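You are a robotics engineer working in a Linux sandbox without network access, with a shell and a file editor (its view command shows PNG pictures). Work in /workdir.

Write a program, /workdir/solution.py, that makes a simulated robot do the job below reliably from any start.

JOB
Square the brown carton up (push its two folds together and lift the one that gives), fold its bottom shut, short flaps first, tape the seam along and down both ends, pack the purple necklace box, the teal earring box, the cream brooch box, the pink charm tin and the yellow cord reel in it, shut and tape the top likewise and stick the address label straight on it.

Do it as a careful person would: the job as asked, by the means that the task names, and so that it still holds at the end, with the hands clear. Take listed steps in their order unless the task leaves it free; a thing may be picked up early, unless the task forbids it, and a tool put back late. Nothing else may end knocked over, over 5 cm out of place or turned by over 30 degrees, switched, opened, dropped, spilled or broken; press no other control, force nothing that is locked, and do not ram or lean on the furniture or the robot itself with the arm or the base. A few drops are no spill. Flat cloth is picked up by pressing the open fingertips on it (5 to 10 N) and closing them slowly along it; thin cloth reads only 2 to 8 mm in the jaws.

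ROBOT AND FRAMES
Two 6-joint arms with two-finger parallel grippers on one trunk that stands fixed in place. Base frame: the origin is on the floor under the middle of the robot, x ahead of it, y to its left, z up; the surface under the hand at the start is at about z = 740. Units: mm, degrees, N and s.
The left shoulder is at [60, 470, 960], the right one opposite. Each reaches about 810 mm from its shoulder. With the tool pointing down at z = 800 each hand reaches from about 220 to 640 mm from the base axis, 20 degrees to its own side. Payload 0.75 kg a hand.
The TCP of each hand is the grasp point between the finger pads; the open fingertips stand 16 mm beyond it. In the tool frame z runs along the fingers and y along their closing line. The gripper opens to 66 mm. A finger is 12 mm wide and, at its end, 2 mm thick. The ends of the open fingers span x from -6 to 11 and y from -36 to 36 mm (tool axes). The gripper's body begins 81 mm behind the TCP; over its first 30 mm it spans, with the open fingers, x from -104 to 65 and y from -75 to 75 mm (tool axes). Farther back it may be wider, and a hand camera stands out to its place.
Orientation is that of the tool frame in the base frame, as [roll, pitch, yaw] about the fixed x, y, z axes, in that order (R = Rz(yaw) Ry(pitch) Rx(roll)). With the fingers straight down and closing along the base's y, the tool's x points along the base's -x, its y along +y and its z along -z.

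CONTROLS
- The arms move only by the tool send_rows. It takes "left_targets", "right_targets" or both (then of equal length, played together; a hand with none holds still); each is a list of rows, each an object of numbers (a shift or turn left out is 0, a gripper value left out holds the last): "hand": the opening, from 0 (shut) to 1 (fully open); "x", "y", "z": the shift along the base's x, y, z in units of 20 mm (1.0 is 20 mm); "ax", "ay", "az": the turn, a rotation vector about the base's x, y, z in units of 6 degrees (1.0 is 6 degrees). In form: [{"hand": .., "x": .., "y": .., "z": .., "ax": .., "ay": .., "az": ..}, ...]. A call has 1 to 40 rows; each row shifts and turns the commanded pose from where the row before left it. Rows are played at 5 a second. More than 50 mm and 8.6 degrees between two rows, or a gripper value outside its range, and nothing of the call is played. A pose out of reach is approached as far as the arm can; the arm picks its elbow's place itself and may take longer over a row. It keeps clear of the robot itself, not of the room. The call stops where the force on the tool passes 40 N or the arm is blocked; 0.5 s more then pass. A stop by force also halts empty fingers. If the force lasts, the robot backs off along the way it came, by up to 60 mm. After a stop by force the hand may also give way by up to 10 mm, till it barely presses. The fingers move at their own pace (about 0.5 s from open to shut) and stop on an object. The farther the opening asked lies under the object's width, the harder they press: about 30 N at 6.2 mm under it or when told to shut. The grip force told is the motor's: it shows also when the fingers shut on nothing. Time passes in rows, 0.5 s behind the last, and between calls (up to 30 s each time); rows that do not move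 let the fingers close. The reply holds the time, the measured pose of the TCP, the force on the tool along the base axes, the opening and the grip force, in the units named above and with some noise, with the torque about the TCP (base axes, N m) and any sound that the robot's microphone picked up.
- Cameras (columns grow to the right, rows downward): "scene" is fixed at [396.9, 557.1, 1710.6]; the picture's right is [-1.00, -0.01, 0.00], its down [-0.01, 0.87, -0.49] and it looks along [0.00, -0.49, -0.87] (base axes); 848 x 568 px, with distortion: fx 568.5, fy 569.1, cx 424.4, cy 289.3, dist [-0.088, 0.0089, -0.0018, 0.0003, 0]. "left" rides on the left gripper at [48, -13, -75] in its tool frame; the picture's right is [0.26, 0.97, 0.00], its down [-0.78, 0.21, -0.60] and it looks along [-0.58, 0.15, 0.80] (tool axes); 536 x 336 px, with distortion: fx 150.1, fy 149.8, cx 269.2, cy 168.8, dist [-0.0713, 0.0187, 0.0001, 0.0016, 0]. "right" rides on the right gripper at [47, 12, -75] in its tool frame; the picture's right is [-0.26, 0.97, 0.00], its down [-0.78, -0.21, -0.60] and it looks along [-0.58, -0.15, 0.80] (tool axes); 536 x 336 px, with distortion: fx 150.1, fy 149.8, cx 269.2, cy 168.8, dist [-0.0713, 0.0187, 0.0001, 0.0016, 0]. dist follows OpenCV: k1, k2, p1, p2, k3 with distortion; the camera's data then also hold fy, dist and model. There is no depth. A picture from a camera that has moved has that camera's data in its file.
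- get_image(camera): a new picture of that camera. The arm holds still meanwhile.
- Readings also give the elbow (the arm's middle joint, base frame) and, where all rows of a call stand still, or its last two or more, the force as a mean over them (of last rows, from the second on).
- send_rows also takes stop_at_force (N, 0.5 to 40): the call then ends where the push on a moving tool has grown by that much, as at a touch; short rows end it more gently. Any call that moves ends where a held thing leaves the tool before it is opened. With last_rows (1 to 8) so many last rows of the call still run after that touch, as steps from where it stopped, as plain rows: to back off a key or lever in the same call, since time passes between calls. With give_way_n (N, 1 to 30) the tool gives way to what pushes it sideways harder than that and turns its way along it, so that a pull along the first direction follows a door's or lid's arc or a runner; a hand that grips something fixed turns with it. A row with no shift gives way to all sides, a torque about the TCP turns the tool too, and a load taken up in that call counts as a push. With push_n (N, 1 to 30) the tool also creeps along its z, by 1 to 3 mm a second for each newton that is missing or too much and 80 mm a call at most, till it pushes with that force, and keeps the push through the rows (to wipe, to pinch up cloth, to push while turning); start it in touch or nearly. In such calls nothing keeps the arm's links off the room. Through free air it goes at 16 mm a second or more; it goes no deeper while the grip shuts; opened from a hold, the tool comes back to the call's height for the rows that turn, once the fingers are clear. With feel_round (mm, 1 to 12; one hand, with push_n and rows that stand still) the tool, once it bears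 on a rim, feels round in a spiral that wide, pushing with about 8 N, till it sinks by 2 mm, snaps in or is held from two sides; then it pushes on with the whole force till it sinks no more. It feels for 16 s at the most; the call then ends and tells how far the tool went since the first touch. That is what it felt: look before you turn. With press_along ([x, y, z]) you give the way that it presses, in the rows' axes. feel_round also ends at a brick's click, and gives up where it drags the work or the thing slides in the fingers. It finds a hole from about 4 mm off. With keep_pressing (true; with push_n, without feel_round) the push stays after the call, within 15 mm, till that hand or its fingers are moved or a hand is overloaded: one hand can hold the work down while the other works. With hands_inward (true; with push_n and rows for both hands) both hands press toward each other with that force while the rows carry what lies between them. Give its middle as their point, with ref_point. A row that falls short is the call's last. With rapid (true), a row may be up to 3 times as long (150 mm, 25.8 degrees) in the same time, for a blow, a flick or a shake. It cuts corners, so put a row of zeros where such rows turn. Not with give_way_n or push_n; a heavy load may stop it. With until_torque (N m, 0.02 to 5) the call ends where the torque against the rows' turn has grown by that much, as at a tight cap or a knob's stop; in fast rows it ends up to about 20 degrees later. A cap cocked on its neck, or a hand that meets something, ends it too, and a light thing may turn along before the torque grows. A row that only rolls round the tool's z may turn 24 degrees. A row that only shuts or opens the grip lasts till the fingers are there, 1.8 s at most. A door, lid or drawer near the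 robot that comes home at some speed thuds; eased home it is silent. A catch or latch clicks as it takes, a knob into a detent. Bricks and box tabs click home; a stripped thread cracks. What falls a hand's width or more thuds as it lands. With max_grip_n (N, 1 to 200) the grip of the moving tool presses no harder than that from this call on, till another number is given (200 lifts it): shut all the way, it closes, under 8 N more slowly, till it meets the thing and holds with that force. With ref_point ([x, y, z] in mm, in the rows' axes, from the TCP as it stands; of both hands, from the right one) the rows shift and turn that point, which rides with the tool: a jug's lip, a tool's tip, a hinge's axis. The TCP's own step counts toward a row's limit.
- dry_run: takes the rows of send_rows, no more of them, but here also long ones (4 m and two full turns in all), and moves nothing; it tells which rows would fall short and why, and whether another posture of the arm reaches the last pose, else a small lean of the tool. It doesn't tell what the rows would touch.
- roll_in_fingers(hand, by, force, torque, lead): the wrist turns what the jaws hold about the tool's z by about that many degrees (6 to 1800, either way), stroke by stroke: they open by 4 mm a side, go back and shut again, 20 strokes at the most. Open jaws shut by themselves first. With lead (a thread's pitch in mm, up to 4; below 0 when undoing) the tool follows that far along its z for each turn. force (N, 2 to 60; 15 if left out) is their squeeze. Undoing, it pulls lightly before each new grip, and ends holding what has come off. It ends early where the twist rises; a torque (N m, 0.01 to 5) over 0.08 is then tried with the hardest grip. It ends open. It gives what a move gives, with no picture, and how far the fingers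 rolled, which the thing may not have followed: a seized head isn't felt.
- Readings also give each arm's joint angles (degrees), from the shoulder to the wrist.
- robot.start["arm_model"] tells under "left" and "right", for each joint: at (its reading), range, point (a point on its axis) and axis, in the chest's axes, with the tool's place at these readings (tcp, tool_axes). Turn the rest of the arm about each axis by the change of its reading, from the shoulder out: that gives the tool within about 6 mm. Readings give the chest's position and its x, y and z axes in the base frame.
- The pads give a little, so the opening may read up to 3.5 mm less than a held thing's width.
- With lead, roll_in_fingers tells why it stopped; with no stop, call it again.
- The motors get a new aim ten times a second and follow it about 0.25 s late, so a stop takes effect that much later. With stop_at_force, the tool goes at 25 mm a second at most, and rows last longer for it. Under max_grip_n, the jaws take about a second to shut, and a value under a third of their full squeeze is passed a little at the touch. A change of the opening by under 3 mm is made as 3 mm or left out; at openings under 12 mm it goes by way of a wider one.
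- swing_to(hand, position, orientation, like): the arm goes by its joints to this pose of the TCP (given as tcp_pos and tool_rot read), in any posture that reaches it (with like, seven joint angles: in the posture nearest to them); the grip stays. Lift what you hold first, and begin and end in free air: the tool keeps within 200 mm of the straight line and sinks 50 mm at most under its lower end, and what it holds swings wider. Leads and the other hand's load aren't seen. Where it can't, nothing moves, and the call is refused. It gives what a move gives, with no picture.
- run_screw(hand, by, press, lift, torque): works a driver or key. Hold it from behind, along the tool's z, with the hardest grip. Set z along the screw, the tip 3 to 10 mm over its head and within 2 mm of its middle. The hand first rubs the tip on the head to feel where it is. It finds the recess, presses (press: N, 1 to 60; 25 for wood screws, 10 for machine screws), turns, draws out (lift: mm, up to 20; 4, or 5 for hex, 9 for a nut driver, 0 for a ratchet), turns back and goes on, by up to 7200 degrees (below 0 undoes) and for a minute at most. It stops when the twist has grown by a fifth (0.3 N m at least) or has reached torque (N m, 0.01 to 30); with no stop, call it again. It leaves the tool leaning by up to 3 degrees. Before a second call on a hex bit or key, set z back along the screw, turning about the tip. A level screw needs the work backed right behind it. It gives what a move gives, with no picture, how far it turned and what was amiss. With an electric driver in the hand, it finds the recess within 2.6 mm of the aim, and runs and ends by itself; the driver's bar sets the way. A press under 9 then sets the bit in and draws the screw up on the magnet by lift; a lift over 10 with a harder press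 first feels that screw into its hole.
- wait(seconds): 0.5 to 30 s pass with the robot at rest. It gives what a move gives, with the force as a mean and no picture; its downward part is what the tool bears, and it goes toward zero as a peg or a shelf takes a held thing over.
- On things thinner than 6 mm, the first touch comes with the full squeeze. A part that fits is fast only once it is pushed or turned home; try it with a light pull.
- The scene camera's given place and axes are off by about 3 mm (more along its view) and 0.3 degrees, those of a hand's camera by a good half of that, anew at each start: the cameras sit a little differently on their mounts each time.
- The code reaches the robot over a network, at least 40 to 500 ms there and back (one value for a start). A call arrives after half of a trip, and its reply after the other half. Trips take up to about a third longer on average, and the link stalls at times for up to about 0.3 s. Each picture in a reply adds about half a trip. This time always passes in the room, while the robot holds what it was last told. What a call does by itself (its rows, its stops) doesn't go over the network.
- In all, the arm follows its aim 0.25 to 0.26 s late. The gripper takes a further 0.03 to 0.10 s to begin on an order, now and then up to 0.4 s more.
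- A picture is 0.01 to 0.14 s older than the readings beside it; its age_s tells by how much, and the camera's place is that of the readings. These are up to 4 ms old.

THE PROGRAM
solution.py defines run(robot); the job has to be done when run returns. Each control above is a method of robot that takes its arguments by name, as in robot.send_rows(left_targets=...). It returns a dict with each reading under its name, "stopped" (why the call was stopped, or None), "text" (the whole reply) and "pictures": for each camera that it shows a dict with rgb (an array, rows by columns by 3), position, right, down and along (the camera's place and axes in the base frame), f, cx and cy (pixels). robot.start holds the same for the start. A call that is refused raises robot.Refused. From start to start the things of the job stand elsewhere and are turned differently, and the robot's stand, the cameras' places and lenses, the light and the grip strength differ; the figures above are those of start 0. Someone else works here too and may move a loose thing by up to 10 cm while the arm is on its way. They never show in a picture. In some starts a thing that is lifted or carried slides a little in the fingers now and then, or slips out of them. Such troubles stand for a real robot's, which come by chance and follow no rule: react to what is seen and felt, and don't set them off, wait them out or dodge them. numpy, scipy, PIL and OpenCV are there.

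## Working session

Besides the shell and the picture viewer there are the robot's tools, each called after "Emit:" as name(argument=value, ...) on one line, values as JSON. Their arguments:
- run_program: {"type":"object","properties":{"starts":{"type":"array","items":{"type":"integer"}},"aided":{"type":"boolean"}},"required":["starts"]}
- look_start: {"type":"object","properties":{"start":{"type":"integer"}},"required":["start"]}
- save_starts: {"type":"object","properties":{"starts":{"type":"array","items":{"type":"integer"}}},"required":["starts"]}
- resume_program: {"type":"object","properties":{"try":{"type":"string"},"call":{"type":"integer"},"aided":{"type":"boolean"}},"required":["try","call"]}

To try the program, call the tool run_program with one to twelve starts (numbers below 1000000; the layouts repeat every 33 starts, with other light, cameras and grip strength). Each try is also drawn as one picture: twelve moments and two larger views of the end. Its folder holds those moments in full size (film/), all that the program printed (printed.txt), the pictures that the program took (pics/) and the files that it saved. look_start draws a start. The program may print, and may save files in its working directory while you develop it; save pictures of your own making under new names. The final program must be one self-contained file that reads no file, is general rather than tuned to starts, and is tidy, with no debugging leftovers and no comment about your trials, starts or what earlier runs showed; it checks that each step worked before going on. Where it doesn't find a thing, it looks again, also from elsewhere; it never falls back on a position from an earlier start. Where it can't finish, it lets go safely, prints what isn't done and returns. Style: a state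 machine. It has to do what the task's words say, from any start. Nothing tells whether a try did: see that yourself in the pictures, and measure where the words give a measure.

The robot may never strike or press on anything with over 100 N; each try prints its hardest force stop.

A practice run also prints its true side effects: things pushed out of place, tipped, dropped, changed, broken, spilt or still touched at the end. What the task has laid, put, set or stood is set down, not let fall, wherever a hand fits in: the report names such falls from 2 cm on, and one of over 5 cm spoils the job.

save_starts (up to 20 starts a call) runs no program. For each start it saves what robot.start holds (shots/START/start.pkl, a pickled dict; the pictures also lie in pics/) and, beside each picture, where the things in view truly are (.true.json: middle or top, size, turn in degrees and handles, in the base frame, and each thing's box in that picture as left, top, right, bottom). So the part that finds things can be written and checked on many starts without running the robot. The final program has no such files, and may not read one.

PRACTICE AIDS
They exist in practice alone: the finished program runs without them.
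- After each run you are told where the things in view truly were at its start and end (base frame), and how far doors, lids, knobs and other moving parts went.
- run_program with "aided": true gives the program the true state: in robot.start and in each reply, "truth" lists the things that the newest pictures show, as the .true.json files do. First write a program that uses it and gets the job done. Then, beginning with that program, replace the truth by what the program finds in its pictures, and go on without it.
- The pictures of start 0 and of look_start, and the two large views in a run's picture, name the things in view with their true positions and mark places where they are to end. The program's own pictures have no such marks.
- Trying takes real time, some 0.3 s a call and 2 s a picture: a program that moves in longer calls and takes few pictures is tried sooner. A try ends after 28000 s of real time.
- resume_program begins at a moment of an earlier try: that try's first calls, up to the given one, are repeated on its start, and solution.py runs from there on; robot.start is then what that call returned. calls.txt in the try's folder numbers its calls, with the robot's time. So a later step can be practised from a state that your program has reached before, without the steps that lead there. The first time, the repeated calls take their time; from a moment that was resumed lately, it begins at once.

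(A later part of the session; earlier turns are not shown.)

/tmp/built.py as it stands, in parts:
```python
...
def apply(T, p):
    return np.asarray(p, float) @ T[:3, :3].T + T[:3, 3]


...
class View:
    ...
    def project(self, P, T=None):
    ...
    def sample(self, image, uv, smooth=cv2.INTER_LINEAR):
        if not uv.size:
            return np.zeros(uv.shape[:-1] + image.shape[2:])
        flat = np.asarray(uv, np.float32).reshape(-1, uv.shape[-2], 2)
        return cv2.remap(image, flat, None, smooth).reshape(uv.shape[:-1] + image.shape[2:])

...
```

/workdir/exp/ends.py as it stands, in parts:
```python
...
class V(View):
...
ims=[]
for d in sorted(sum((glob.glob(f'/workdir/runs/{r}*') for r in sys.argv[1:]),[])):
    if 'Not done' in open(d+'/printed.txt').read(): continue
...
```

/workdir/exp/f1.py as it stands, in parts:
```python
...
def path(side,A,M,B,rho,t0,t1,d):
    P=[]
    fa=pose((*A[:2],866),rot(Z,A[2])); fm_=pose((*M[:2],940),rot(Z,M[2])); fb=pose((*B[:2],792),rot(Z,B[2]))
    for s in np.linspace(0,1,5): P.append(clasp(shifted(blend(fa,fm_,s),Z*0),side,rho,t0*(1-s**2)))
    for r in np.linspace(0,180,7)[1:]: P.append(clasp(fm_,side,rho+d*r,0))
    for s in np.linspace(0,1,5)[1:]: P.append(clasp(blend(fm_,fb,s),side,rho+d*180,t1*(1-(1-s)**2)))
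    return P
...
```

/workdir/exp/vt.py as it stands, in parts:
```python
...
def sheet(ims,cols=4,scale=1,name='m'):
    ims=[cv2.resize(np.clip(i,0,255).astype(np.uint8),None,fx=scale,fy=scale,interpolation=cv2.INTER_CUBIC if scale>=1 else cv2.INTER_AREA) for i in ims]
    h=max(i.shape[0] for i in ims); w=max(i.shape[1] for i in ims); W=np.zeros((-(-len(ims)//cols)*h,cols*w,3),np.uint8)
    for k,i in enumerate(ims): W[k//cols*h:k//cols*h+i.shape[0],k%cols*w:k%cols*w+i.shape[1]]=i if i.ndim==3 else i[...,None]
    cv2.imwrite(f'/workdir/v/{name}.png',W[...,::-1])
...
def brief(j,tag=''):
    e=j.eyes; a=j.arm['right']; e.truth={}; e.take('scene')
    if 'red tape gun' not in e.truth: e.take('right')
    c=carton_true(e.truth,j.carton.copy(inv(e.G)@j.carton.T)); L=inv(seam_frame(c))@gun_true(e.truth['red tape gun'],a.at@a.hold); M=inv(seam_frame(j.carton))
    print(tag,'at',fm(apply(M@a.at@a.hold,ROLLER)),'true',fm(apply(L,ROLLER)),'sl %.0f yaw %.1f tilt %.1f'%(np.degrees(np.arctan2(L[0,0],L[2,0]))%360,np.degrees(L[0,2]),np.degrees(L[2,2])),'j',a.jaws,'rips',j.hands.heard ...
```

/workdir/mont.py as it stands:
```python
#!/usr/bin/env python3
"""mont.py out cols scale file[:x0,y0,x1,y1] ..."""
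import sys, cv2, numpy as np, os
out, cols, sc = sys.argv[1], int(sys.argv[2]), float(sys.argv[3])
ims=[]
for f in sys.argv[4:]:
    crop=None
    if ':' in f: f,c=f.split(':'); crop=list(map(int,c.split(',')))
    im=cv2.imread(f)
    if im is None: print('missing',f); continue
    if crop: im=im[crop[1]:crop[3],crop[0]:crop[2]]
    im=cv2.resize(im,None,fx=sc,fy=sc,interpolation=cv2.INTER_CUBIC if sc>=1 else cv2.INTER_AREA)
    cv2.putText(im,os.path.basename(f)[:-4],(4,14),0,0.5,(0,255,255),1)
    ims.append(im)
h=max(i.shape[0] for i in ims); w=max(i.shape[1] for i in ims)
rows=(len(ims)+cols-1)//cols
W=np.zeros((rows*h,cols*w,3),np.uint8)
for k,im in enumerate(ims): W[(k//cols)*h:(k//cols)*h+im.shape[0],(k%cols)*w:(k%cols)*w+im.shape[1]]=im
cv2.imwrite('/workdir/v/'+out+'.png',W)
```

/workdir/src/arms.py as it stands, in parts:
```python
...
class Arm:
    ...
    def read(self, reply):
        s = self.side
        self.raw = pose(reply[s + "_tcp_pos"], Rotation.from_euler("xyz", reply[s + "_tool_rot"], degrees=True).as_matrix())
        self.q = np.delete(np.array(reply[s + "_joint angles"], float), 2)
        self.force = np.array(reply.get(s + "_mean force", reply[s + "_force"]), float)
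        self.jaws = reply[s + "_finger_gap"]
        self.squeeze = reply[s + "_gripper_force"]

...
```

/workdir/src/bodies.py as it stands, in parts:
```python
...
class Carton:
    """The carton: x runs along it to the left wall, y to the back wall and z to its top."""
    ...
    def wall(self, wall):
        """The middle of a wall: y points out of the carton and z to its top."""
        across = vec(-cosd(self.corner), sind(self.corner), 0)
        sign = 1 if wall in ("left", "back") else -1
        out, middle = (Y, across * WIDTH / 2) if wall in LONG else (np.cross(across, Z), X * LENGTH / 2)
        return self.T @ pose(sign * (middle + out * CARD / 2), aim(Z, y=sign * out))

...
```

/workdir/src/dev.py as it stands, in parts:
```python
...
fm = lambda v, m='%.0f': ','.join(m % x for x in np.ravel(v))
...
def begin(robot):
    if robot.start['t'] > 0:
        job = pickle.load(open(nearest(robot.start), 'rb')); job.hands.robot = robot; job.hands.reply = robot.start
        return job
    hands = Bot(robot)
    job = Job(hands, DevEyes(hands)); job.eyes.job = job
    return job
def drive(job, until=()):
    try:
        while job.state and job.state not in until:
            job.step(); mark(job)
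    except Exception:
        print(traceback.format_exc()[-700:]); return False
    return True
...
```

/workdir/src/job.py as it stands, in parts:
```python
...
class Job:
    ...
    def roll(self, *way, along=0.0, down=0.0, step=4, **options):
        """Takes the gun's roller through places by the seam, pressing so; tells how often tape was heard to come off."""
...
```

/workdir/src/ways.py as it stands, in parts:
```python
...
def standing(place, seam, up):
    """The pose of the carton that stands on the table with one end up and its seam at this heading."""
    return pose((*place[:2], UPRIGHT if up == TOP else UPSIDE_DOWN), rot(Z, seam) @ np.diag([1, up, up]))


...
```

View /workdir/v/m.png

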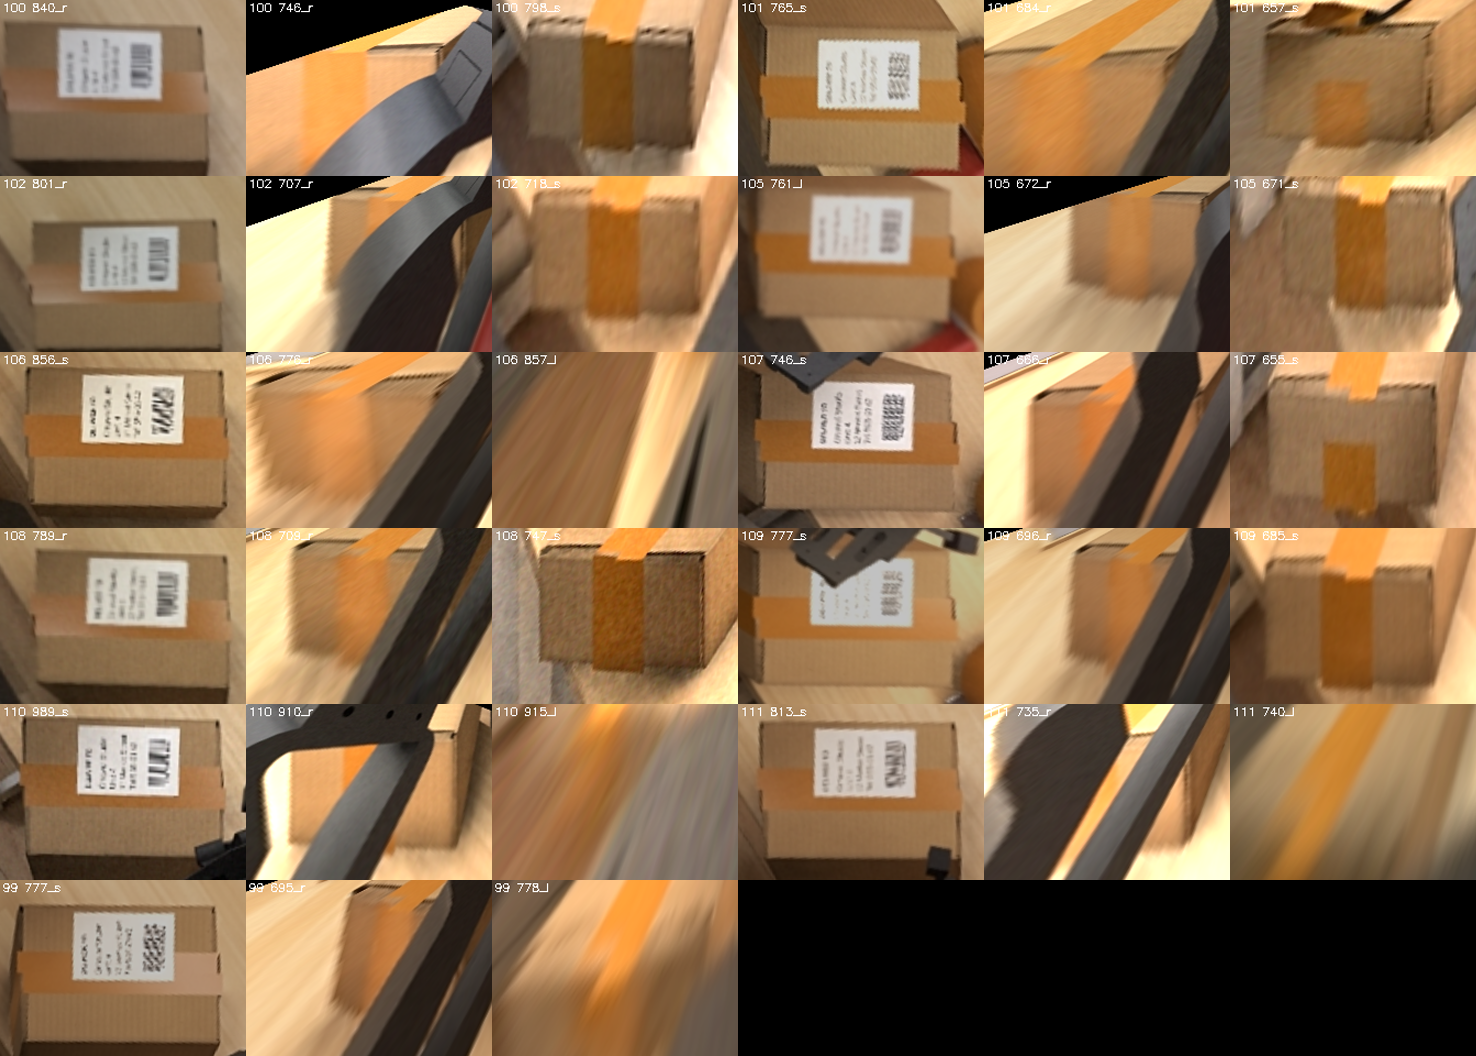

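```bash
cd /workdir; cat runs/120_start107/printed.txt; ls runs/120_start107/pics/*.png | sed 's/.*\///' | sort -n | tail -45 | tr '\n' ' '; cd exp; cat > /tmp/a.py <<'EOF'
exec(open('ends.py').read().split('ims=[]')[0])
ims=[]
for r in ('120_start107','120_start101'):
    d='/workdir/runs/'+r
    fs=sorted(glob.glob(d+'/pics/*scene*.png'),key=lambda f:int(os.path.basename(f).split('_')[0])); vs=[V(f) for f in fs[-14:-2]]
    c=Carton(standing(WORK+(3,9),SEAM-2,TOP),90)
    W=c.wall(SHORT[1]); P=apply(W,np.dstack([*np.meshgrid(np.arange(-112,112,1.),np.arange(80,-80,-1.)),np.full((160,224),2.)])[...,[0,2,1]])
    for v in vs:
        im=np.ascontiguousarray(v.sample(v.rgb,v.project(P))); cv2.putText(im,f'{r[-3:]} {v.name}',(2,10),0,0.35,(255,255,255)); ims.append(im)
sheet(ims,6,1.1)
EOF
PYTHONPATH=. python3 /tmp/a.py
```

```text
The carton is packed, taped and labelled.
586_scene.png 587_right.png 590_scene.png 591_right.png 602_scene.png 603_right.png 609_scene.png 610_left.png 611_right.png 614_scene.png 615_right.png 621_scene.png 622_right.png 633_scene.png 634_right.png 641_scene.png 642_right.png 655_scene.png 656_right.png 665_scene.png 666_right.png 670_scene.png 671_left.png 672_right.png 675_scene.png 676_right.png 679_scene.png 680_right.png 690_right.png 694_scene.png 695_left.png 696_right.png 698_scene.png 699_left.png 705_scene.png 706_left.png 717_scene.png 718_left.png 719_right.png 722_scene.png 723_left.png 724_right.png 746_scene.png 747_left.png 748_right.png Traceback (most recent call last):
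  File "/tmp/a.py", line 1, in <module>
    exec(open('ends.py').read().split('ims=[]')[0])
    ~~~~^^^^^^^^^^^^^^^^^^^^^^^^^^^^^^^^^^^^^^^^^^^
  File "<string>", line 2, in <module>
  File "/workdir/exp/vt.py", line 2, in <module>
    from dev import *
  File "/workdir/src/dev.py", line 3, in <module>
    from job import *
  File "/workdir/src/job.py", line 1, in <module>
    from eyes import *
  File "/workdir/src/eyes.py", line 1, in <module>
    from edges import *
  File "/workdir/src/edges.py", line 1, in <module>
    from sight import *
  File "/workdir/src/sight.py", line 1, in <module>
    from ways import *
  File "/workdir/src/ways.py", line 1, in <module>
    from room import *
  File "/workdir/src/room.py", line 1, in <module>
    from arms import *
  File "/workdir/src/arms.py", line 1, in <module>
    from bodies import *
  File "/workdir/src/bodies.py", line 1, in <module>
    from geom import *
  File "/workdir/src/geom.py", line 7, in <module>
    import cv2
ModuleNotFoundError: No module named 'cv2'
```

View /workdir/v/m.png

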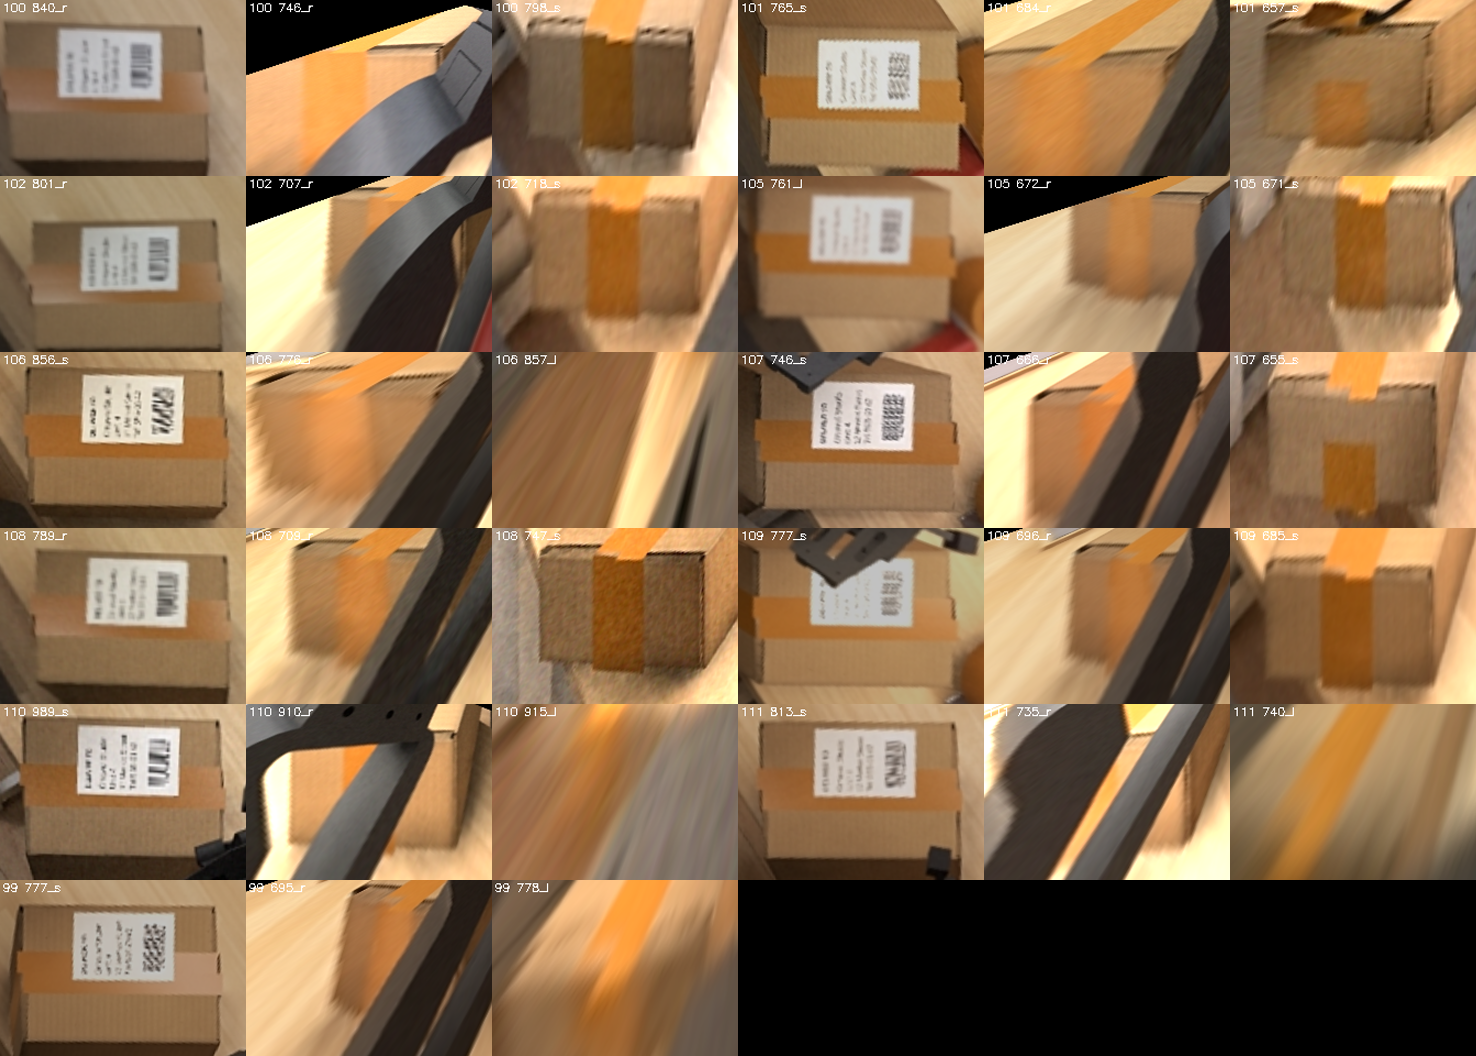

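```bash
cd /workdir/exp; echo $PYTHONPATH; cp /tmp/a.py a1.py; python3 a1.py && echo ok
```

```text
ok
```

View /workdir/v/m.png

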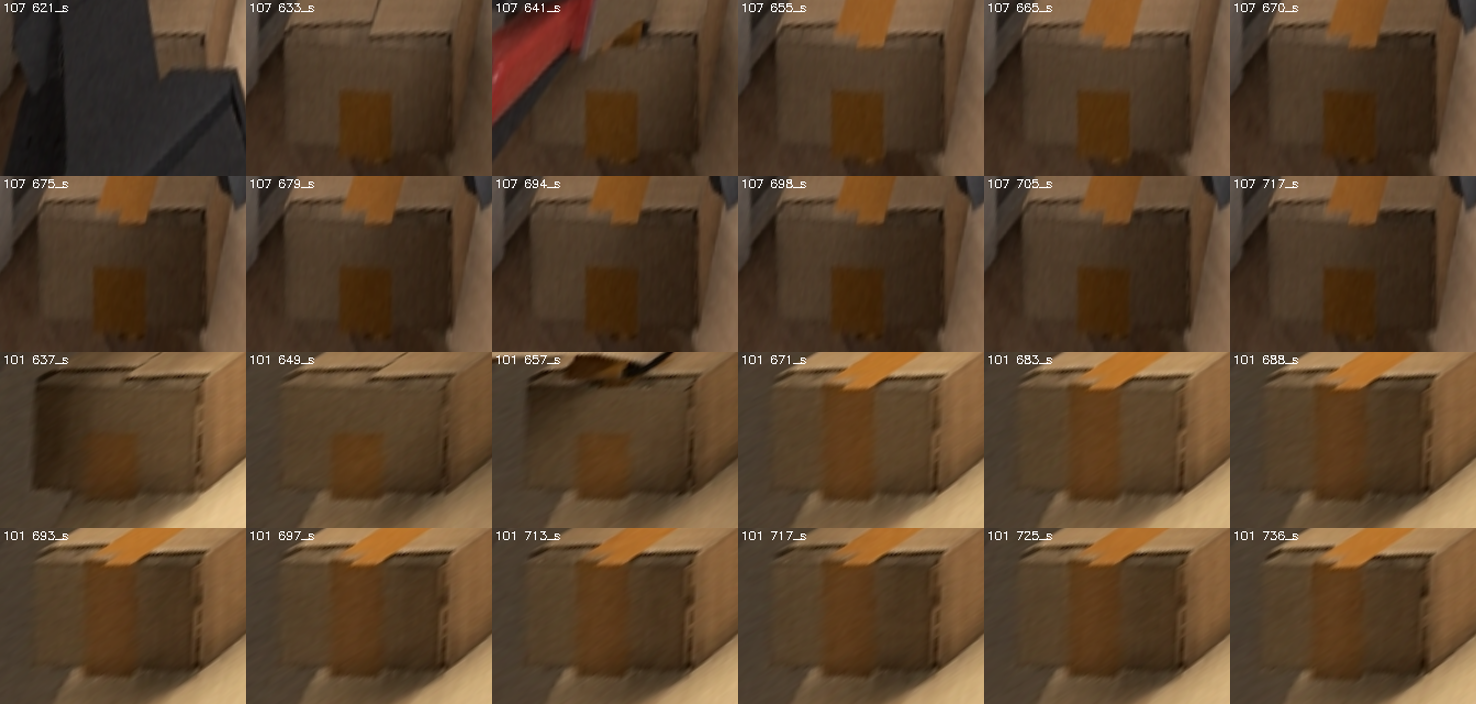

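```bash
cd /workdir; cat src/eyes.py
```

```text
from edges import *

# ---------------------------------------------------------------- finding things

# A tint is how the logarithm of a colour differs from the table's: in brightness, in red less green, and in green less blue.
TINTING = np.array([[1 / 3, 1, 0], [1 / 3, -1, 1], [1 / 3, 0, -1]])
RED, WHITE, BROWN, DARK = (-0.55, 0.7, -0.14), (0.23, -0.12, -0.19), (-0.24, 0.06, 0.06), (-0.78, -0.13, -0.25)
TOPS = ((-0.41, 0.2, -0.49), (-0.34, -0.69, -0.23), WHITE, WHITE, DARK)
TIN_LID = block((-19, 19), (-19, 19), (17.5, 18), drum=True)
MARKS = {name: [(TIN_LID if name == "charm tin" else SHAPES[name][0], tint)] for name, tint in zip(GOODS, TOPS)}
MARKS.update(carton=[(Box(np.eye(4), (LENGTH + WIDTH, HEIGHT + 2 * FLAP, 8)), BROWN)],
             gun=[(SHAPES["gun"][0], RED), (SHAPES["gun"][3], RED)],
             label=[(SHAPES["label"][0], WHITE), (block((60, 82), (-55, 55), (-1, 0)), DARK)],
             board=[(SHAPES["board"][0], (-0.27, -0.09, -0.24))])
OUTLINES = dict(SHAPES, gun=SHAPES["gun"][:4], board=[Box(np.eye(4), (180, 290, 11))], easel=SHAPES["easel"][:1])
OUTLINES["charm tin"] = SHAPES["charm tin"] + [TIN_LID]
HEIGHTS = dict(carton=6.0, gun=29.0, label=75.0, board=5.5)       # of the middles of things above the table
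GOES_WITH = {"label": ("feeder",), "table": ("side wall", "odds and ends")}
CELL = 4.0
SHADE = 0.6                      # a thing may be in shadow, so looking darker counts for less
GLARE = math.log(254 + 12)       # the brightest that a picture can show
EVERYWHERE = vec(180, -730), vec(820, 600)


def likeness(views, P, tint, others=()):
    """How like a tint the pictures show some points to be, from 0 to 1, and how well they show them past some boxes."""
    total, weights = np.zeros(P.shape[:-1]), np.full(P.shape[:-1], 0.01)
    for view in views:
        uv, way = view.project(P), view.T[:3, 3] - P
        colour = np.minimum(view.table + np.linalg.solve(TINTING.T, tint), GLARE)
        off = (view.sample(view.log, uv) - colour) @ TINTING / (vec(0.13, 0.05, 0.05) + 0.25 * np.abs(tint))
        off[..., 0] = np.maximum(off[..., 0], off[..., 0] * SHADE)
        far = np.linalg.norm(way, axis=-1)
        weight = view.sees(uv) * np.minimum(view.f[0] / far, 0.7) * (np.maximum(way[..., 2], 0) / far) ** 2
        for box in others:
            weight *= ~box.hides(view.T[:3, 3], P)
        total, weights = total + weight * np.exp(-0.5 * (off * off).sum(-1)), weights + weight
    return total / weights, weights


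def stencil(box, turn):
    """Weights that add up a map inside the footprint of a turned box, less what lies just round it."""
    size = math.ceil((np.linalg.norm(box.T[:2, 3]) + np.linalg.norm(box.half[:2]) + 14) / CELL)
    steps = np.arange(-size, size + 1) * CELL
    P = np.dstack([*np.meshgrid(steps, steps), np.zeros((len(steps),) * 2)]) @ rot(Z, turn) + Z * box.T[2, 3]
    distance = box.distance(P)
    inside, ring = distance < 0, (distance > 2) & (distance < 14)
    return inside / inside.sum() - 0.7 * ring / ring.sum()


def spot(views, name, height, area, taken, last=()):
    """The few poses at which the colours of a thing are best seen in an area, each with its score; where it was last has a lead."""
    xs, ys = (np.arange(a, b, CELL) for a, b in zip(*area))
    P = np.dstack([*np.meshgrid(xs, ys), np.zeros((len(ys), len(xs)))])
    marks = MARKS[name]
    turns = range(0, 360 if len(marks) > 1 else 1 if marks[0][0].drum else 180, 10)
    scores = 0
    for box, tint in marks:
        like = likeness(views, P + Z * (height + box.T[2, 3] + box.half[2]), tint)[0]
        for other in taken:
            like[other.distance(P + Z * other.T[2, 3]) < 0] = 0
        scores = scores + np.array([cv2.filter2D(like, -1, stencil(box, turn), borderType=cv2.BORDER_CONSTANT) for turn in turns]) / len(marks)
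    out = [(T.copy(), 1.4 * scores[:, np.linalg.norm(P[..., :2] - T[:2, 3], axis=-1) < 6].max(initial=0.1)) for T in last]
    least = max(0.12, scores.max() / 2)
    for _ in range(3):
        k, row, column = np.unravel_index(scores.argmax(), scores.shape)
        if scores.max() > least:
            out.append((pose(P[row, column] + Z * height, rot(Z, turns[k])), scores.max()))
        scores[:, np.linalg.norm(P - P[row, column], axis=-1) < marks[0][0].half[0] + 15] = 0
    return out


def flat_carton(T):
    """The flat carton on a footprint; the end toward the robot is to be its bottom."""
    along = T[:3, 0] * np.sign(T[1, 0])
    return Carton(pose(T[:3, 3], np.column_stack([along, Z, np.cross(along, Z)])))


def outline(name, T):
    return flat_carton(T).boxes() if name == "carton" else [part.moved(T) for part in OUTLINES[name]]


def stance(carton, x):
    """The carton slid over the table, and then perhaps with its corners and its upper flaps bent."""
    out = carton.copy(slid(carton.T, x), carton.corner + sum(x[3:4]))
    for wall, by in zip(WALLS, x[4:]):
        out.flaps[upper(carton), wall] += by
    return out.settled()


def read_flaps(views, carton, others, folded):
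    """The standing carton with each upper flap at the angle that the pictures bear out best; only folded ones can lean in."""
    end = upper(carton)
    for wall in LONG + LONG[:1] + SHORT:
        if wall in SHORT and max(carton.flaps[end, over] for over in LONG) > 25:
            break
        k, expected = 4 + list(carton.flaps).index((end, wall)), carton.flaps[end, wall]
        rest = carton.boxes()
        flap, scores = rest.pop(k), {}
        rest = [Box(box.T, 2 * box.half + 14) for box in rest]
        for angle in range(5 * round(min(expected, 0) / 5) - 15, 16 if (end, wall) not in folded else 91 if wall in LONG else 116, 5):
            box = Box(carton.flap(end, wall, angle) @ pose(Z * FLAP / 2), 2 * flap.half)
            gains = Edges(views, lambda _: [box], np.zeros(0), rest + others, 12).gains(1.5)
            scores[angle] = (gains - 0.1).sum() - 0.04 * min(abs(angle - expected), 40)
        carton.flaps[end, wall] = max(scores, key=scores.get)
    return carton


class Eyes:
    """Takes the pictures, and keeps the room's things where the pictures show them."""

    def __init__(self, hands):
        self.hands, self.arm, self.room, self.things = hands, hands.arm, hands.room, hands.room.things
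        self.seats = unpack(0 * ERROR_SPREAD)[1]
        self.tables = {}

    def look(self, *cameras):
        if set(cameras) & set(SIDE):
            self.hands.call("wait", seconds=0.5)
        return [self.toned(self.take(camera)) for camera in cameras]

    def take(self, camera):
        return View(camera, self.hands.call("get_image", camera=camera)["pictures"][camera], self.arm, self.seats[camera])

    def toned(self, view):
        """Notes in a picture what colour the table has in it, or would have if the picture were not overexposed."""
        P = np.stack(np.meshgrid(np.arange(250, 800, 12.0), np.arange(-660, 520, 12.0), TABLE), -1).reshape(-1, 3)
        for box in self.room.boxes(("table", "unknown")):
            P = P[~box.hides(view.T[:3, 3], P + Z)]
        uv = view.project(P)
        colours = view.sample(view.log, uv)[view.sees(uv)]
        if len(colours) > 150:
            self.tables[view.camera] = tone = np.median(colours[colours.mean(1) >= np.median(colours.mean(1))], 0)
            for k, warmer in ((1, 0.23), (0, 0.16)):
                if tone[k] > GLARE - 0.02:
                    tone[k] = max(tone[k], tone[k + 1] + warmer)
        view.table = self.tables.get(view.camera, np.log(vec(210, 170, 120)))
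        return view

    def others(self, *names):
        """What may hide some things."""
        held = [box for arm in self.arm.values() if arm.load and arm.load.name not in names for box in arm.load.boxes(arm.at @ arm.hold)]
        return self.room.boxes(("table", "platform", "odds", "side wall") + names) + held

    def around(self, name, margin):
        P = np.vstack([box.frame(100) for box in self.things[name].boxes()])[:, :2]
        return P.min(0) - margin, P.max(0) + margin

    def find(self, name, views, area=EVERYWHERE, least=0.025):
        """Looks for a thing in an area of the table by its colours, and lays its edges on those in the pictures. Tells whether it is there."""
        others, area = self.others(name, *GOES_WITH.get(name, ())), np.clip(area, *self.around("table", 0))
        height = TABLE + (HEIGHTS[name] if name in HEIGHTS else SHAPES[name][0].half[2] + 2 * HEIGHTS["board"])
        top, found, last = least, None, [self.things[name].T] if name in self.things and name != "carton" else []
        for T, colour in spot(views, name, height, area, [box for box in others if name in GOODS and box.name != "board"], last):
            if name in GOODS and self.room.ground(SHAPES[name][0].moved(T)) == TABLE:
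                T[2, 3] = TABLE + SHAPES[name][0].half[2]
            seen = fit(views, lambda x: outline(name, slid(T, x)), (12, 12, 10), others, 10 if name in GOODS else 14)
            if colour * seen.share > top:
                top, found = colour * seen.share, slid(T, seen.x)
        self.note("find", name, found, top)
        if found is not None:
            self.put(name, found)
        return found is not None

    def put(self, name, T):
        if name == "carton":
            self.things[name] = flat_carton(T)
            return
        for part in (name, *GOES_WITH.get(name, ())):
            self.things.setdefault(part, Thing(part, T)).T = T

    def survey(self, views):
        """Learns the robot's errors and the places of the things from many pictures. Gives the things that it does not find."""
        offsets, self.seats = unpack(calibrate(views))
        for side, arm in self.arm.items():
            arm.offsets, arm.stand = offsets[side], np.eye(4)
        views = [self.toned(view) for view in views]
        starts = [pose((700, y, TABLE), rot(Z, turn)) for y in (-120, 0, 120) for turn in (-15, 0, 15)]
        seen, T = max(((fit(views, lambda x: outline("easel", slid(T, x)), (60, 70, 10), (), 30, 4), T) for T in starts), key=lambda pair: pair[0].score)
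        self.note("easel", slid(T, seen.x)[:2, 3], heading(slid(T, seen.x)[:3, 0]), seen.share)
        self.put("easel", slid(T, seen.x))
        T = pose((250, -75, TABLE))
        seen = fit(views, lambda x: outline("table", slid(T, x)), (90, 100, 2), self.others(), 30, 4)
        self.note("table", slid(T, seen.x)[:2, 3], heading(slid(T, seen.x)[:3, 0]), seen.share)
        self.put("table", slid(T, seen.x))
        missing = ["table"] * int(seen.share < 0.1) + [name for name in ("gun", "label", "carton", "board") if not self.find(name, views)]
        missing = missing or [name for name in GOODS if not (self.find(name, views, self.around("board", 0)) or self.find(name, views))]
        if not missing:
            self.level(views)
        return missing

    def level(self, views):
        """Finds how high the robot truly stands, and how it leans, from the heights of the things on the table."""
        names = GOODS + ("gun", "label", "carton")
        poses = [self.things[name].T for name in names]
        poses[-1] = pose(poses[-1][:3, 3], rot(Z, heading(poses[-1][:3, 0])))

        def stand(x):
            return pose((400, 0, TABLE + x[0]), from_rotvec((x[1], x[2], 0))) @ pose((-400, 0, -TABLE))

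        def moved(x):
            return [slid(T, by) for T, by in zip(poses, x[3:].reshape(-1, 3))]

        x = np.zeros(3 + 3 * len(names))
        for _ in range(2):
            x = polish(views, lambda x: [box for name, T in zip(names, moved(x)) for box in outline(name, T)], x,
                       np.diag(np.r_[0.1, 10, 10, np.full(3 * len(names), 0.05)]), self.things["feeder"].boxes(), 12,
                       lambda x: [stand(x) @ view.T for view in views])
        self.note("stand", x[:3])
        for name, T in zip(names, moved(x)):
            self.put(name, T)
        for arm in self.arm.values():
            arm.stand = stand(x)

    def thing(self, name, *cameras):
        """Looks for a thing round about where it was, and with both hands' cameras also everywhere else. Tells whether it is found."""
        views = self.look(*cameras)
        return self.find(name, views, self.around(name, 130), 0.035) or set(cameras) > set(SIDE) and self.find(name, views, least=0.05)

    def nearest(self, views, guesses, reach):
        """The one of some guesses at the carton that fits the pictures best when it is slid by up to reach."""
        others = self.others("carton")
        starts = [(guess.copy(shifted(guess.T, (x, y, 0))), (25, 25, 12)) for guess in guesses
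                  for x, y in itertools.product(range(-reach, reach + 1, 40), repeat=2) if math.hypot(x, y) <= reach + 10]
        fits = [(fit(views, lambda x: stance(start, x).boxes(), spread, others, 18), start) for start, spread in starts + [(guesses[0], (6, 6, 3))]]
        seen, start = max(fits, key=lambda pair: pair[0].score)
        return stance(start, seen.x)

    def carton(self, views, guesses, folded=None):
        """The carton as some pictures show it, None if they don't; told which flaps have been folded, it measures the upper ones."""
        others, top, found = self.others("carton"), 0.12, None
        for reach in (0, 120):
            carton, spread = self.nearest(views, guesses, reach), (5, 5, 2, 10)
            if folded is not None and carton.stands():
                carton, spread = read_flaps(views, carton, others, folded), spread + (6, 6, 6, 6)
            seen = fit(views, lambda x: stance(carton, x).boxes(), spread, others, 12, 0 if carton.stands() else 1)
            if seen.share > top * (1.15 if found else 1):
                top, found = seen.share, stance(carton, seen.x)
            if top > (0.22 if carton.stands() else 0.19) and gap(found.T, guesses[0].T)[0] < 14:
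                break
        self.note("carton", found, top, reach)
        return found

    def held(self, side):
        """Measures how a thing sits in a hand, where it may swing or slide. Tells whether it is seen there."""
        arm = self.arm[side]
        views, name, was = self.look("scene", side), arm.load.name, arm.at @ arm.hold
        others = self.others(name) + arm.load.boxes(was)[len(OUTLINES[name]):]
        pivot = pose(arm.at[:3, 3], was[:3, :3])
        if name == "gun":
            starts = [(0, 1), (0, 2)]
        else:
            starts = [(along, 1) for along in (0, 20, -20, 40, -40, 60, -60) if abs(along) < SHAPES[name][0].half[0]]
        top, found = 0.17 if name == "gun" else 0.08, None
        for along, wide in starts:
            def placed(x):
                return pivot @ nudge(x) @ inv(pivot) @ shifted(was, level(arm.at[:3, 0]) * along)

            seen = fit(views, lambda x: outline(name, placed(x)), wide * vec(8, 4, 5, 6, 8, 12), others, 6, 6)
            score = seen.share if name == "gun" else (seen.share + 0.1) * self.coloured(views, name, placed(seen.x)) * (1.2 if along == 0 else 1)
            if score > top:
                top, found = score, placed(seen.x)
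            if name == "gun" and top > 0.2:
                break
        self.note("held", name, found, top)
        if found is not None:
            arm.hold = inv(arm.at) @ found
        return found is not None

    def hanging(self, views, T, droop):
        """The pose of the label's pinched end, which may have turned and slid from this one; None if no label is seen there."""
        top, found = 0.05, None
        for turn in (0, 20, -20, 40, -40):
            def placed(x, bent=True):
                return T @ pose(PINCH + (x[0], x[1], 0), rot(Z, turn + x[2]) @ rot(Y, (droop + x[3]) * bent)) @ pose(-PINCH)

            seen = fit(views, lambda x: outline("label", placed(x)), (16, 24, 12, 8), (), 8, 5)
            score = (seen.share + 0.1) * self.coloured(views, "label", placed(seen.x))
            if score > top:
                top, found = score, placed(seen.x, False)
        self.note("hanging", found is not None and np.r_[apply(inv(T) @ found, PINCH)[:2] - PINCH[:2], heading((inv(T) @ found)[:3, 0])], top)
        return found

    def coloured(self, views, name, T):
        """How much of the top of a thing at a pose has its colour, as far as the pictures show it."""
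        box, tint = MARKS[name][0]
        steps = np.linspace(-0.7, 0.7, 9)
        P = apply(T @ box.T, np.array([(x, y, 1) for x in steps for y in steps]) * box.half)
        like, weights = likeness(views, P + Z, tint, self.others(name))
        return like @ weights / weights.sum()

    def label_on(self, views, T):
        """The pose of the label if it lies flat near a pose, else None."""
        seen = fit(views, lambda x: outline("label", slid(T, x)), (30, 25, 15), (), 10, 4)
        self.note("label", slid(T, seen.x), seen.share)
        return slid(T, seen.x) if seen.share > 0.15 and self.coloured(views, "label", slid(T, seen.x)) > 0.25 else None

    def tape_on(self, views, carton):
        """Whether a strip of another colour than the card runs all along the carton's seam."""
        P = apply(seam_frame(carton), np.stack(np.meshgrid(np.linspace(-95, 95, 11), (-45, -10, 10, 45), 0), -1)[:, :, 0])
        contrasts = []
        for view in views:
            uv = view.project(P)
            tints = view.sample(view.log, uv) @ TINTING
            contrasts.append(np.linalg.norm(tints[[1, 2]] - tints[[0, 3]], axis=-1).min(0) * view.sees(uv).all(0))
        self.note("tape", np.max(contrasts, 0) * 10)
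        return np.mean(np.max(contrasts, 0) > 0.12) > 0.8
```

```bash
cd /workdir; cat src/bodies.py; sed -n 1,75p src/sight.py
```

```text
from geom import *

# ---------------------------------------------------------------- shapes

TABLE = 740.0
CARD, LENGTH, WIDTH, HEIGHT, FLAP = 3.5, 220.0, 150.0, 101.0, 76.5
WALLS = ("front", "left", "back", "right")
SHORT, LONG = ("left", "right"), ("front", "back")
BOTTOM, TOP = -1, 1
OPEN = 66.0
TIP = vec(0, 0, 16)


@functools.lru_cache(None)
def unit_edges(counts, drum):
    """For a box of half size one: points on its edges, the way each edge runs, and the normals of the faces that meet there."""
    marks = [(2 * np.arange(count) + 1) / max(count, 1) - 1 for count in counts]
    if drum:
        rows = [(out + Z * z, np.cross(Z, out), out, Z * z) for a in np.linspace(0, 360, 3 * counts[0], endpoint=False)
                for out in [rot(Z, a) @ X] for z in (1, -1)]
        rows += [(rot(Z, a) @ X + Z * z, Z, rot(Z, a - 4) @ X, rot(Z, a + 4) @ X) for a in range(0, 360, 8) for z in marks[2]]
    else:
        rows = [(way * s + u * a + v * b, way, u * a, v * b) for k in range(3) for way, u, v in [np.roll(np.eye(3), -k, 0)]
                for s in marks[k] for a in (1, -1) for b in (1, -1)]
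    return np.array(rows).reshape(-1, 4, 3)


class Box:
    """A block, or a drum round its z axis: its middle and axes, and its size."""

    def __init__(self, T, size, name="", drum=False):
        self.T, self.half, self.name, self.drum = T, np.asarray(size, float) / 2, name, drum

    def moved(self, T, name=None):
        return Box(T @ self.T, 2 * self.half, self.name if name is None else name, self.drum)

    def distance(self, P):
        local = (P - self.T[:3, 3]) @ self.T[:3, :3]
        if self.drum:
            d = np.stack([np.hypot(local[..., 0], local[..., 1]), np.abs(local[..., 2])], -1) - self.half[1:]
        else:
            d = np.abs(local) - self.half
        return np.sqrt((np.maximum(d, 0) ** 2).sum(-1)) + np.minimum(d.max(-1), 0)

    def frame(self, step=12.0):
        """Points along its edges."""
        if self.drum:
            a = np.linspace(0, 2 * np.pi, math.ceil(2 * np.pi * self.half[0] / step), endpoint=False)
            P = np.vstack([np.column_stack([np.cos(a), np.sin(a), np.full(len(a), z)]) for z in (-1, 0, 1)]) * self.half
        else:
            axes = [np.linspace(-h, h, math.ceil(2 * h / step) + 1) for h in self.half]
            P = np.stack(np.meshgrid(*axes), -1).reshape(-1, 3)
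            P = P[(np.abs(P) > self.half - 1e-6).sum(1) >= 2]
        return apply(self.T, P)

    def hides(self, eye, P, shrink=0.3):
        """Which points lie behind it or in it, as seen from somewhere."""
        half = np.maximum(self.half - shrink, 0.01)
        origin = (eye - self.T[:3, 3]) @ self.T[:3, :3]
        ways = (P - eye) @ self.T[:3, :3] + 1e-9
        enter, leave = np.sort([(-half - origin) / ways, (half - origin) / ways], axis=0)
        if self.drum:
            square = (ways[:, :2] ** 2).sum(1)
            middle = -(ways[:, :2] @ origin[:2]) / square
            chord = np.sqrt(np.maximum(middle ** 2 - (origin[:2] @ origin[:2] - half[0] ** 2) / square, 0))
            enter[:, 0], leave[:, 0] = middle - chord, middle + chord
        return np.maximum(enter.max(1), 0) < np.minimum(leave.min(1), 1)


def block(x, y, z, T=np.eye(4), name="", drum=False):
    """A box between limits along the axes of a frame."""
    limits = np.array([x, y, z], float)
    return Box(T @ pose(limits.mean(1)), limits[:, 1] - limits[:, 0], name, drum)


def beam(a, b, width):
    return Box(pose((a + b) / 2, aim(b - a, x=vec(0.1, 0.2, 1))), (width, width, np.linalg.norm(b - a)), drum=True)


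class Thing:
    """A rigid thing: its pose, and its parts in its own frame."""

    def __init__(self, name, T, parts=None):
        self.name, self.T, self.parts = name, T, parts or SHAPES[name]

    def boxes(self, T=None):
        return [part.moved(self.T if T is None else T, self.name) for part in self.parts]


ROLLER, ROLLER_RADIUS = vec(141.5, -50, 0), 11.5
SHAPES = {
    "necklace box": [Box(np.eye(4), (125, 50, 28))],
    "earring box": [Box(np.eye(4), (52, 46, 32))],
    "brooch box": [Box(np.eye(4), (56, 50, 30))],
    "charm tin": [Box(np.eye(4), (48, 48, 35), drum=True)],
    "cord reel": [Box(np.eye(4), (46, 46, 36), drum=True)],
    "board": [Box(np.eye(4), (190, 300, 11))],
    "gun": [block((-152, -23), (-27.5, -6.5), (-14, 14)), block((-17, 90), (-44.5, 62.5), (-24, 24), drum=True),
            block((129.8, 153.2), (-62.2, -38.8), (-27, 26), drum=True), block((-1.5, 74.5), (-29, 47), (24, 24.6), drum=True),
            block((85, 140), (-52, -22), (-29, 25)), block((-40, 90), (-30, 26), (-29, -25))],
    "feeder": [block((-33, 85), (-60, 60), (-75, -1))],
    "label": [Box(np.eye(4), (114, 76, 0.2))],
    "easel": [block((0, 297), (-210, 210), (-4, 0), pose(R=rot(Y, -62))), block((20, 200), (-205, 205), (0, 30))],
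    "table": [block((0, 800), (-600, 600), (-30, 0))],
    "side wall": [block((-700, 800), (-900, -610), (-140, 1000))],
    "odds and ends": [block((555, 800), (-600, 600), (0, 110))],
}
GOODS = tuple(SHAPES)[:5]


class Carton:
    """The carton: x runs along it to the left wall, y to the back wall and z to its top."""

    name = "carton"

    def __init__(self, T, corner=2.0, flaps=None):
        self.T, self.corner = T, corner
        self.flaps = dict(flaps or {(end, wall): 0.0 for end in (BOTTOM, TOP) for wall in WALLS})

    def copy(self, T=None, corner=None):
        return Carton(self.T if T is None else T, self.corner if corner is None else corner, self.flaps)

    def stands(self):
        return abs(self.T[2, 2]) > 0.7

    def settled(self):
        """The same carton, resting on the table."""
        out = self.copy()
        if not self.stands():
            down = self.wall(self.facing(-Z))[:3, 1]
            out.T = pose(self.T[:3, 3], from_rotvec(np.degrees(np.cross(down, -Z))) @ self.T[:3, :3])
        out.T = shifted(out.T, Z * (TABLE - min(box.T[2, 3] - np.abs(box.T[2, :3]) @ box.half for box in out.boxes())))
        return out

    @staticmethod
    def span(wall):
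        return (LENGTH, HEIGHT) if wall in LONG else (WIDTH, HEIGHT - 2 * CARD)

    def wall(self, wall):
        """The middle of a wall: y points out of the carton and z to its top."""
        across = vec(-cosd(self.corner), sind(self.corner), 0)
        sign = 1 if wall in ("left", "back") else -1
        out, middle = (Y, across * WIDTH / 2) if wall in LONG else (np.cross(across, Z), X * LENGTH / 2)
        return self.T @ pose(sign * (middle + out * CARD / 2), aim(Z, y=sign * out))

    def facing(self, way, among=WALLS):
        """The wall whose outside looks most nearly that way."""
        return max(among, key=lambda wall: self.wall(wall)[:3, 1] @ way)

    def flap(self, end, wall, angle=None):
        """The middle of a flap's crease: y points out of its outer face and z to its free edge."""
        angle = self.flaps[end, wall] if angle is None else angle
        return self.wall(wall) @ pose(end * Z * self.span(wall)[1] / 2, aim(end * Z, y=Y) @ rot(X, angle))

    def boxes(self):
        out = [Box(self.wall(w), (self.span(w)[0], CARD, self.span(w)[1]), f"carton {w} wall") for w in WALLS]
        return out + [Box(self.flap(e, w) @ pose(Z * FLAP / 2), (self.span(w)[0] - 2 * CARD, CARD, FLAP),
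                          f"carton {w} {'top' if e == TOP else 'bottom'} flap") for e, w in self.flaps]


FINGER_SLICES = [[z] + [np.interp(z, (-72, -36, 16), size) for size in ((-27, -27, -4), (23, 23, 9), (5, 3, 0), (26, 24, 2))]
                 for z in (16, 10, 3, -4, -12, -22, -36, -48, -60, -72)]
FINGER = np.array([[x, y, z] for z, x0, x1, y0, y1 in FINGER_SLICES for x in (x0, x1) for y in (y0, y1)])
PALM = [block((-35, 25), (-75, 75), (-108, -72)), block((40, 60), (-23, 23), (-88, -65)),
        block((-40, 28), (-32, 32), (-165, -108)), block((-25, 25), (-35, 35), (-222, -165)),
        block((-21, 21), (-22, 22), (-33, 0), pose((-82.5, 0, -102), rot(Y, 25))), block((-75, -35), (-22, 22), (-140, -105))]
PALM_POINTS = np.vstack([box.frame(16) for box in PALM])


def fingers(opening):
    return np.vstack([(FINGER + [0, opening / 2, 0]) * [1, s, 1] for s in (1, -1)])


def finger_boxes(opening):
    return [block((x0, x1), sorted((s * opening / 2, s * (opening / 2 + thick))), z)
            for s in (1, -1) for x0, x1, thick, z in ((-27, 23, 25, (-72, -20)), (-17, 17, 14, (-20, 0)), (-9, 12, 7, (0, 16)))]
from ways import *

# ---------------------------------------------------------------- pictures


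def nudge(v):
    """The small motion given by three shifts and three turns."""
    return pose(v[:3], from_rotvec(v[3:]))


def own_fingers(opening):
    """Clouds of points that fill the fingers with their holders, as the hand's own camera sees them."""
    holder = block((-27, 27), (8, 42), (-72, -44)).frame(100)
    return [(P + [0, opening / 2, 0]) * [1, s, 1] for s in (1, -1) for P in (FINGER, holder)] + [PALM[0].frame(100)]


class View:
    """One picture with its lens, its place and the pixels that the robot hides."""

    def __init__(self, camera, picture, arms, error):
        self.camera = camera
        self.rgb = np.asarray(picture["rgb"], np.float32)
        self.f, self.c = vec(picture["f"], picture.get("fy", picture["f"])), vec(picture["cx"], picture["cy"]) - 0.5
        self.dist = np.array(picture.get("dist", np.zeros(5)), float)
        u, _, vt = np.linalg.svd(np.column_stack([picture["right"], picture["down"], picture["along"]]))
        self.T = self.told = pose(picture["position"], u @ vt)
        self.soft = cv2.GaussianBlur(self.rgb, (0, 0), 0.7)
        self.log = np.log(self.soft + 12)
        self.free = np.ones(self.rgb.shape[:2], np.uint8)
        if camera in SIDE:
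            arm = arms[camera]
            self.q, self.seat = arm.q.copy(), inv(forward(camera, arm.q)[0]) @ self.told
            self.hide([apply(arm.raw, P) for P in own_fingers(arm.jaws)], 6)
        self.T = arms["left"].stand @ self.place(arms[camera].offsets if camera in SIDE else None, error)
        self.hide([box.frame(200) for side, arm in arms.items() if side != camera for box in body(arm, arm.q, False)], 8)

    def place(self, offsets, error):
        """Where the camera was, given what the joints misread and how the camera sits off its mount."""
        return (forward(self.camera, self.q + offsets)[0] @ self.seat if self.camera in SIDE else self.told) @ nudge(error)

    def project(self, P, T=None):
        Q = apply(inv(self.T if T is None else T), P)
        z = np.maximum(Q[..., 2], np.hypot(Q[..., 0], Q[..., 1]) / 4 + 1e-6)
        x, y = Q[..., 0] / z, Q[..., 1] / z
        k1, k2, p1, p2, k3 = self.dist
        r = np.minimum(x * x + y * y, 5.0)
        g = 1 + r * (k1 + r * (k2 + r * k3))
        return np.stack([x * g + 2 * p1 * x * y + p2 * (r + 2 * x * x), y * g + p1 * (r + 2 * y * y) + 2 * p2 * x * y], -1) * self.f + self.c

    def hide(self, clouds, margin):
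        for P in clouds:
            if (apply(inv(self.T), P)[:, 2] > 0).any():
                hull = cv2.convexHull(np.round(self.project(P)).astype(np.int32))
                cv2.fillConvexPoly(self.free, hull, 0)
                cv2.polylines(self.free, [hull], True, 0, 2 * margin)

    def sample(self, image, uv, smooth=cv2.INTER_LINEAR):
        if not uv.size:
            return np.zeros(uv.shape[:-1] + image.shape[2:])
        flat = np.asarray(uv, np.float32).reshape(-1, uv.shape[-2], 2)
        return cv2.remap(image, flat, None, smooth).reshape(uv.shape[:-1] + image.shape[2:])

    def sees(self, uv):
        return (self.sample(self.free, uv, cv2.INTER_NEAREST) > 0) & (np.abs(uv - vec(*self.free.shape[::-1]) / 2) < vec(*self.free.shape[::-1]) / 2 - 3).all(-1)

    def rectified(self, plane, cell):
        """The picture as it would lie on a flat box, and where it shows that box sharply enough."""
        size = np.ceil(2 * plane.half[:2] / cell).astype(int)
        P = apply(plane.T, np.dstack([*np.meshgrid(*map(np.arange, size)), np.zeros(size[::-1])]) * cell - plane.half * [1, 1, 0])
        uv = self.project(P)
        coarse = np.minimum(*(np.linalg.norm(np.gradient(uv, axis=axis), axis=-1) for axis in (0, 1))) < cell / 7
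        return self.sample(self.log, uv), self.sees(uv) & ~coarse


# ---------------------------------------------------------------- calibration
```

```bash
cd /workdir; R=runs/133_start104; python3 mont.py m 3 0.9 $R/0259r*.png $R/0268r*.png $R/0276r*.png $R/0297r*.png $R/0308r*.png $R/0310s*.png:150,100,686,436; cat > solution.py <<'EOF'
import sys; sys.path[:0]=['/workdir/src','/workdir/exp']
from vt import *
def run(robot):
    out=sys.stdout; sys.stdout=open('log.txt','w',buffering=1)
    j=begin(robot); roll=Job.roll
    def R(s,*a,**k):
        r=roll(s,*a,**k)
        if k.get('along') or k.get('down'): brief(j,f'{fm(a[-1])} +{r}')
        return r
    Job.roll=R
    drive(j,('fetch_label',)); sys.stdout=out
EOF
```

```text
missing runs/133_start104/0310s*.png[ WARN:0@0.034] global loadsave.cpp:275 findDecoder imread_('runs/133_start104/0310s*.png'): can't open/read file: check file path/integrity
```

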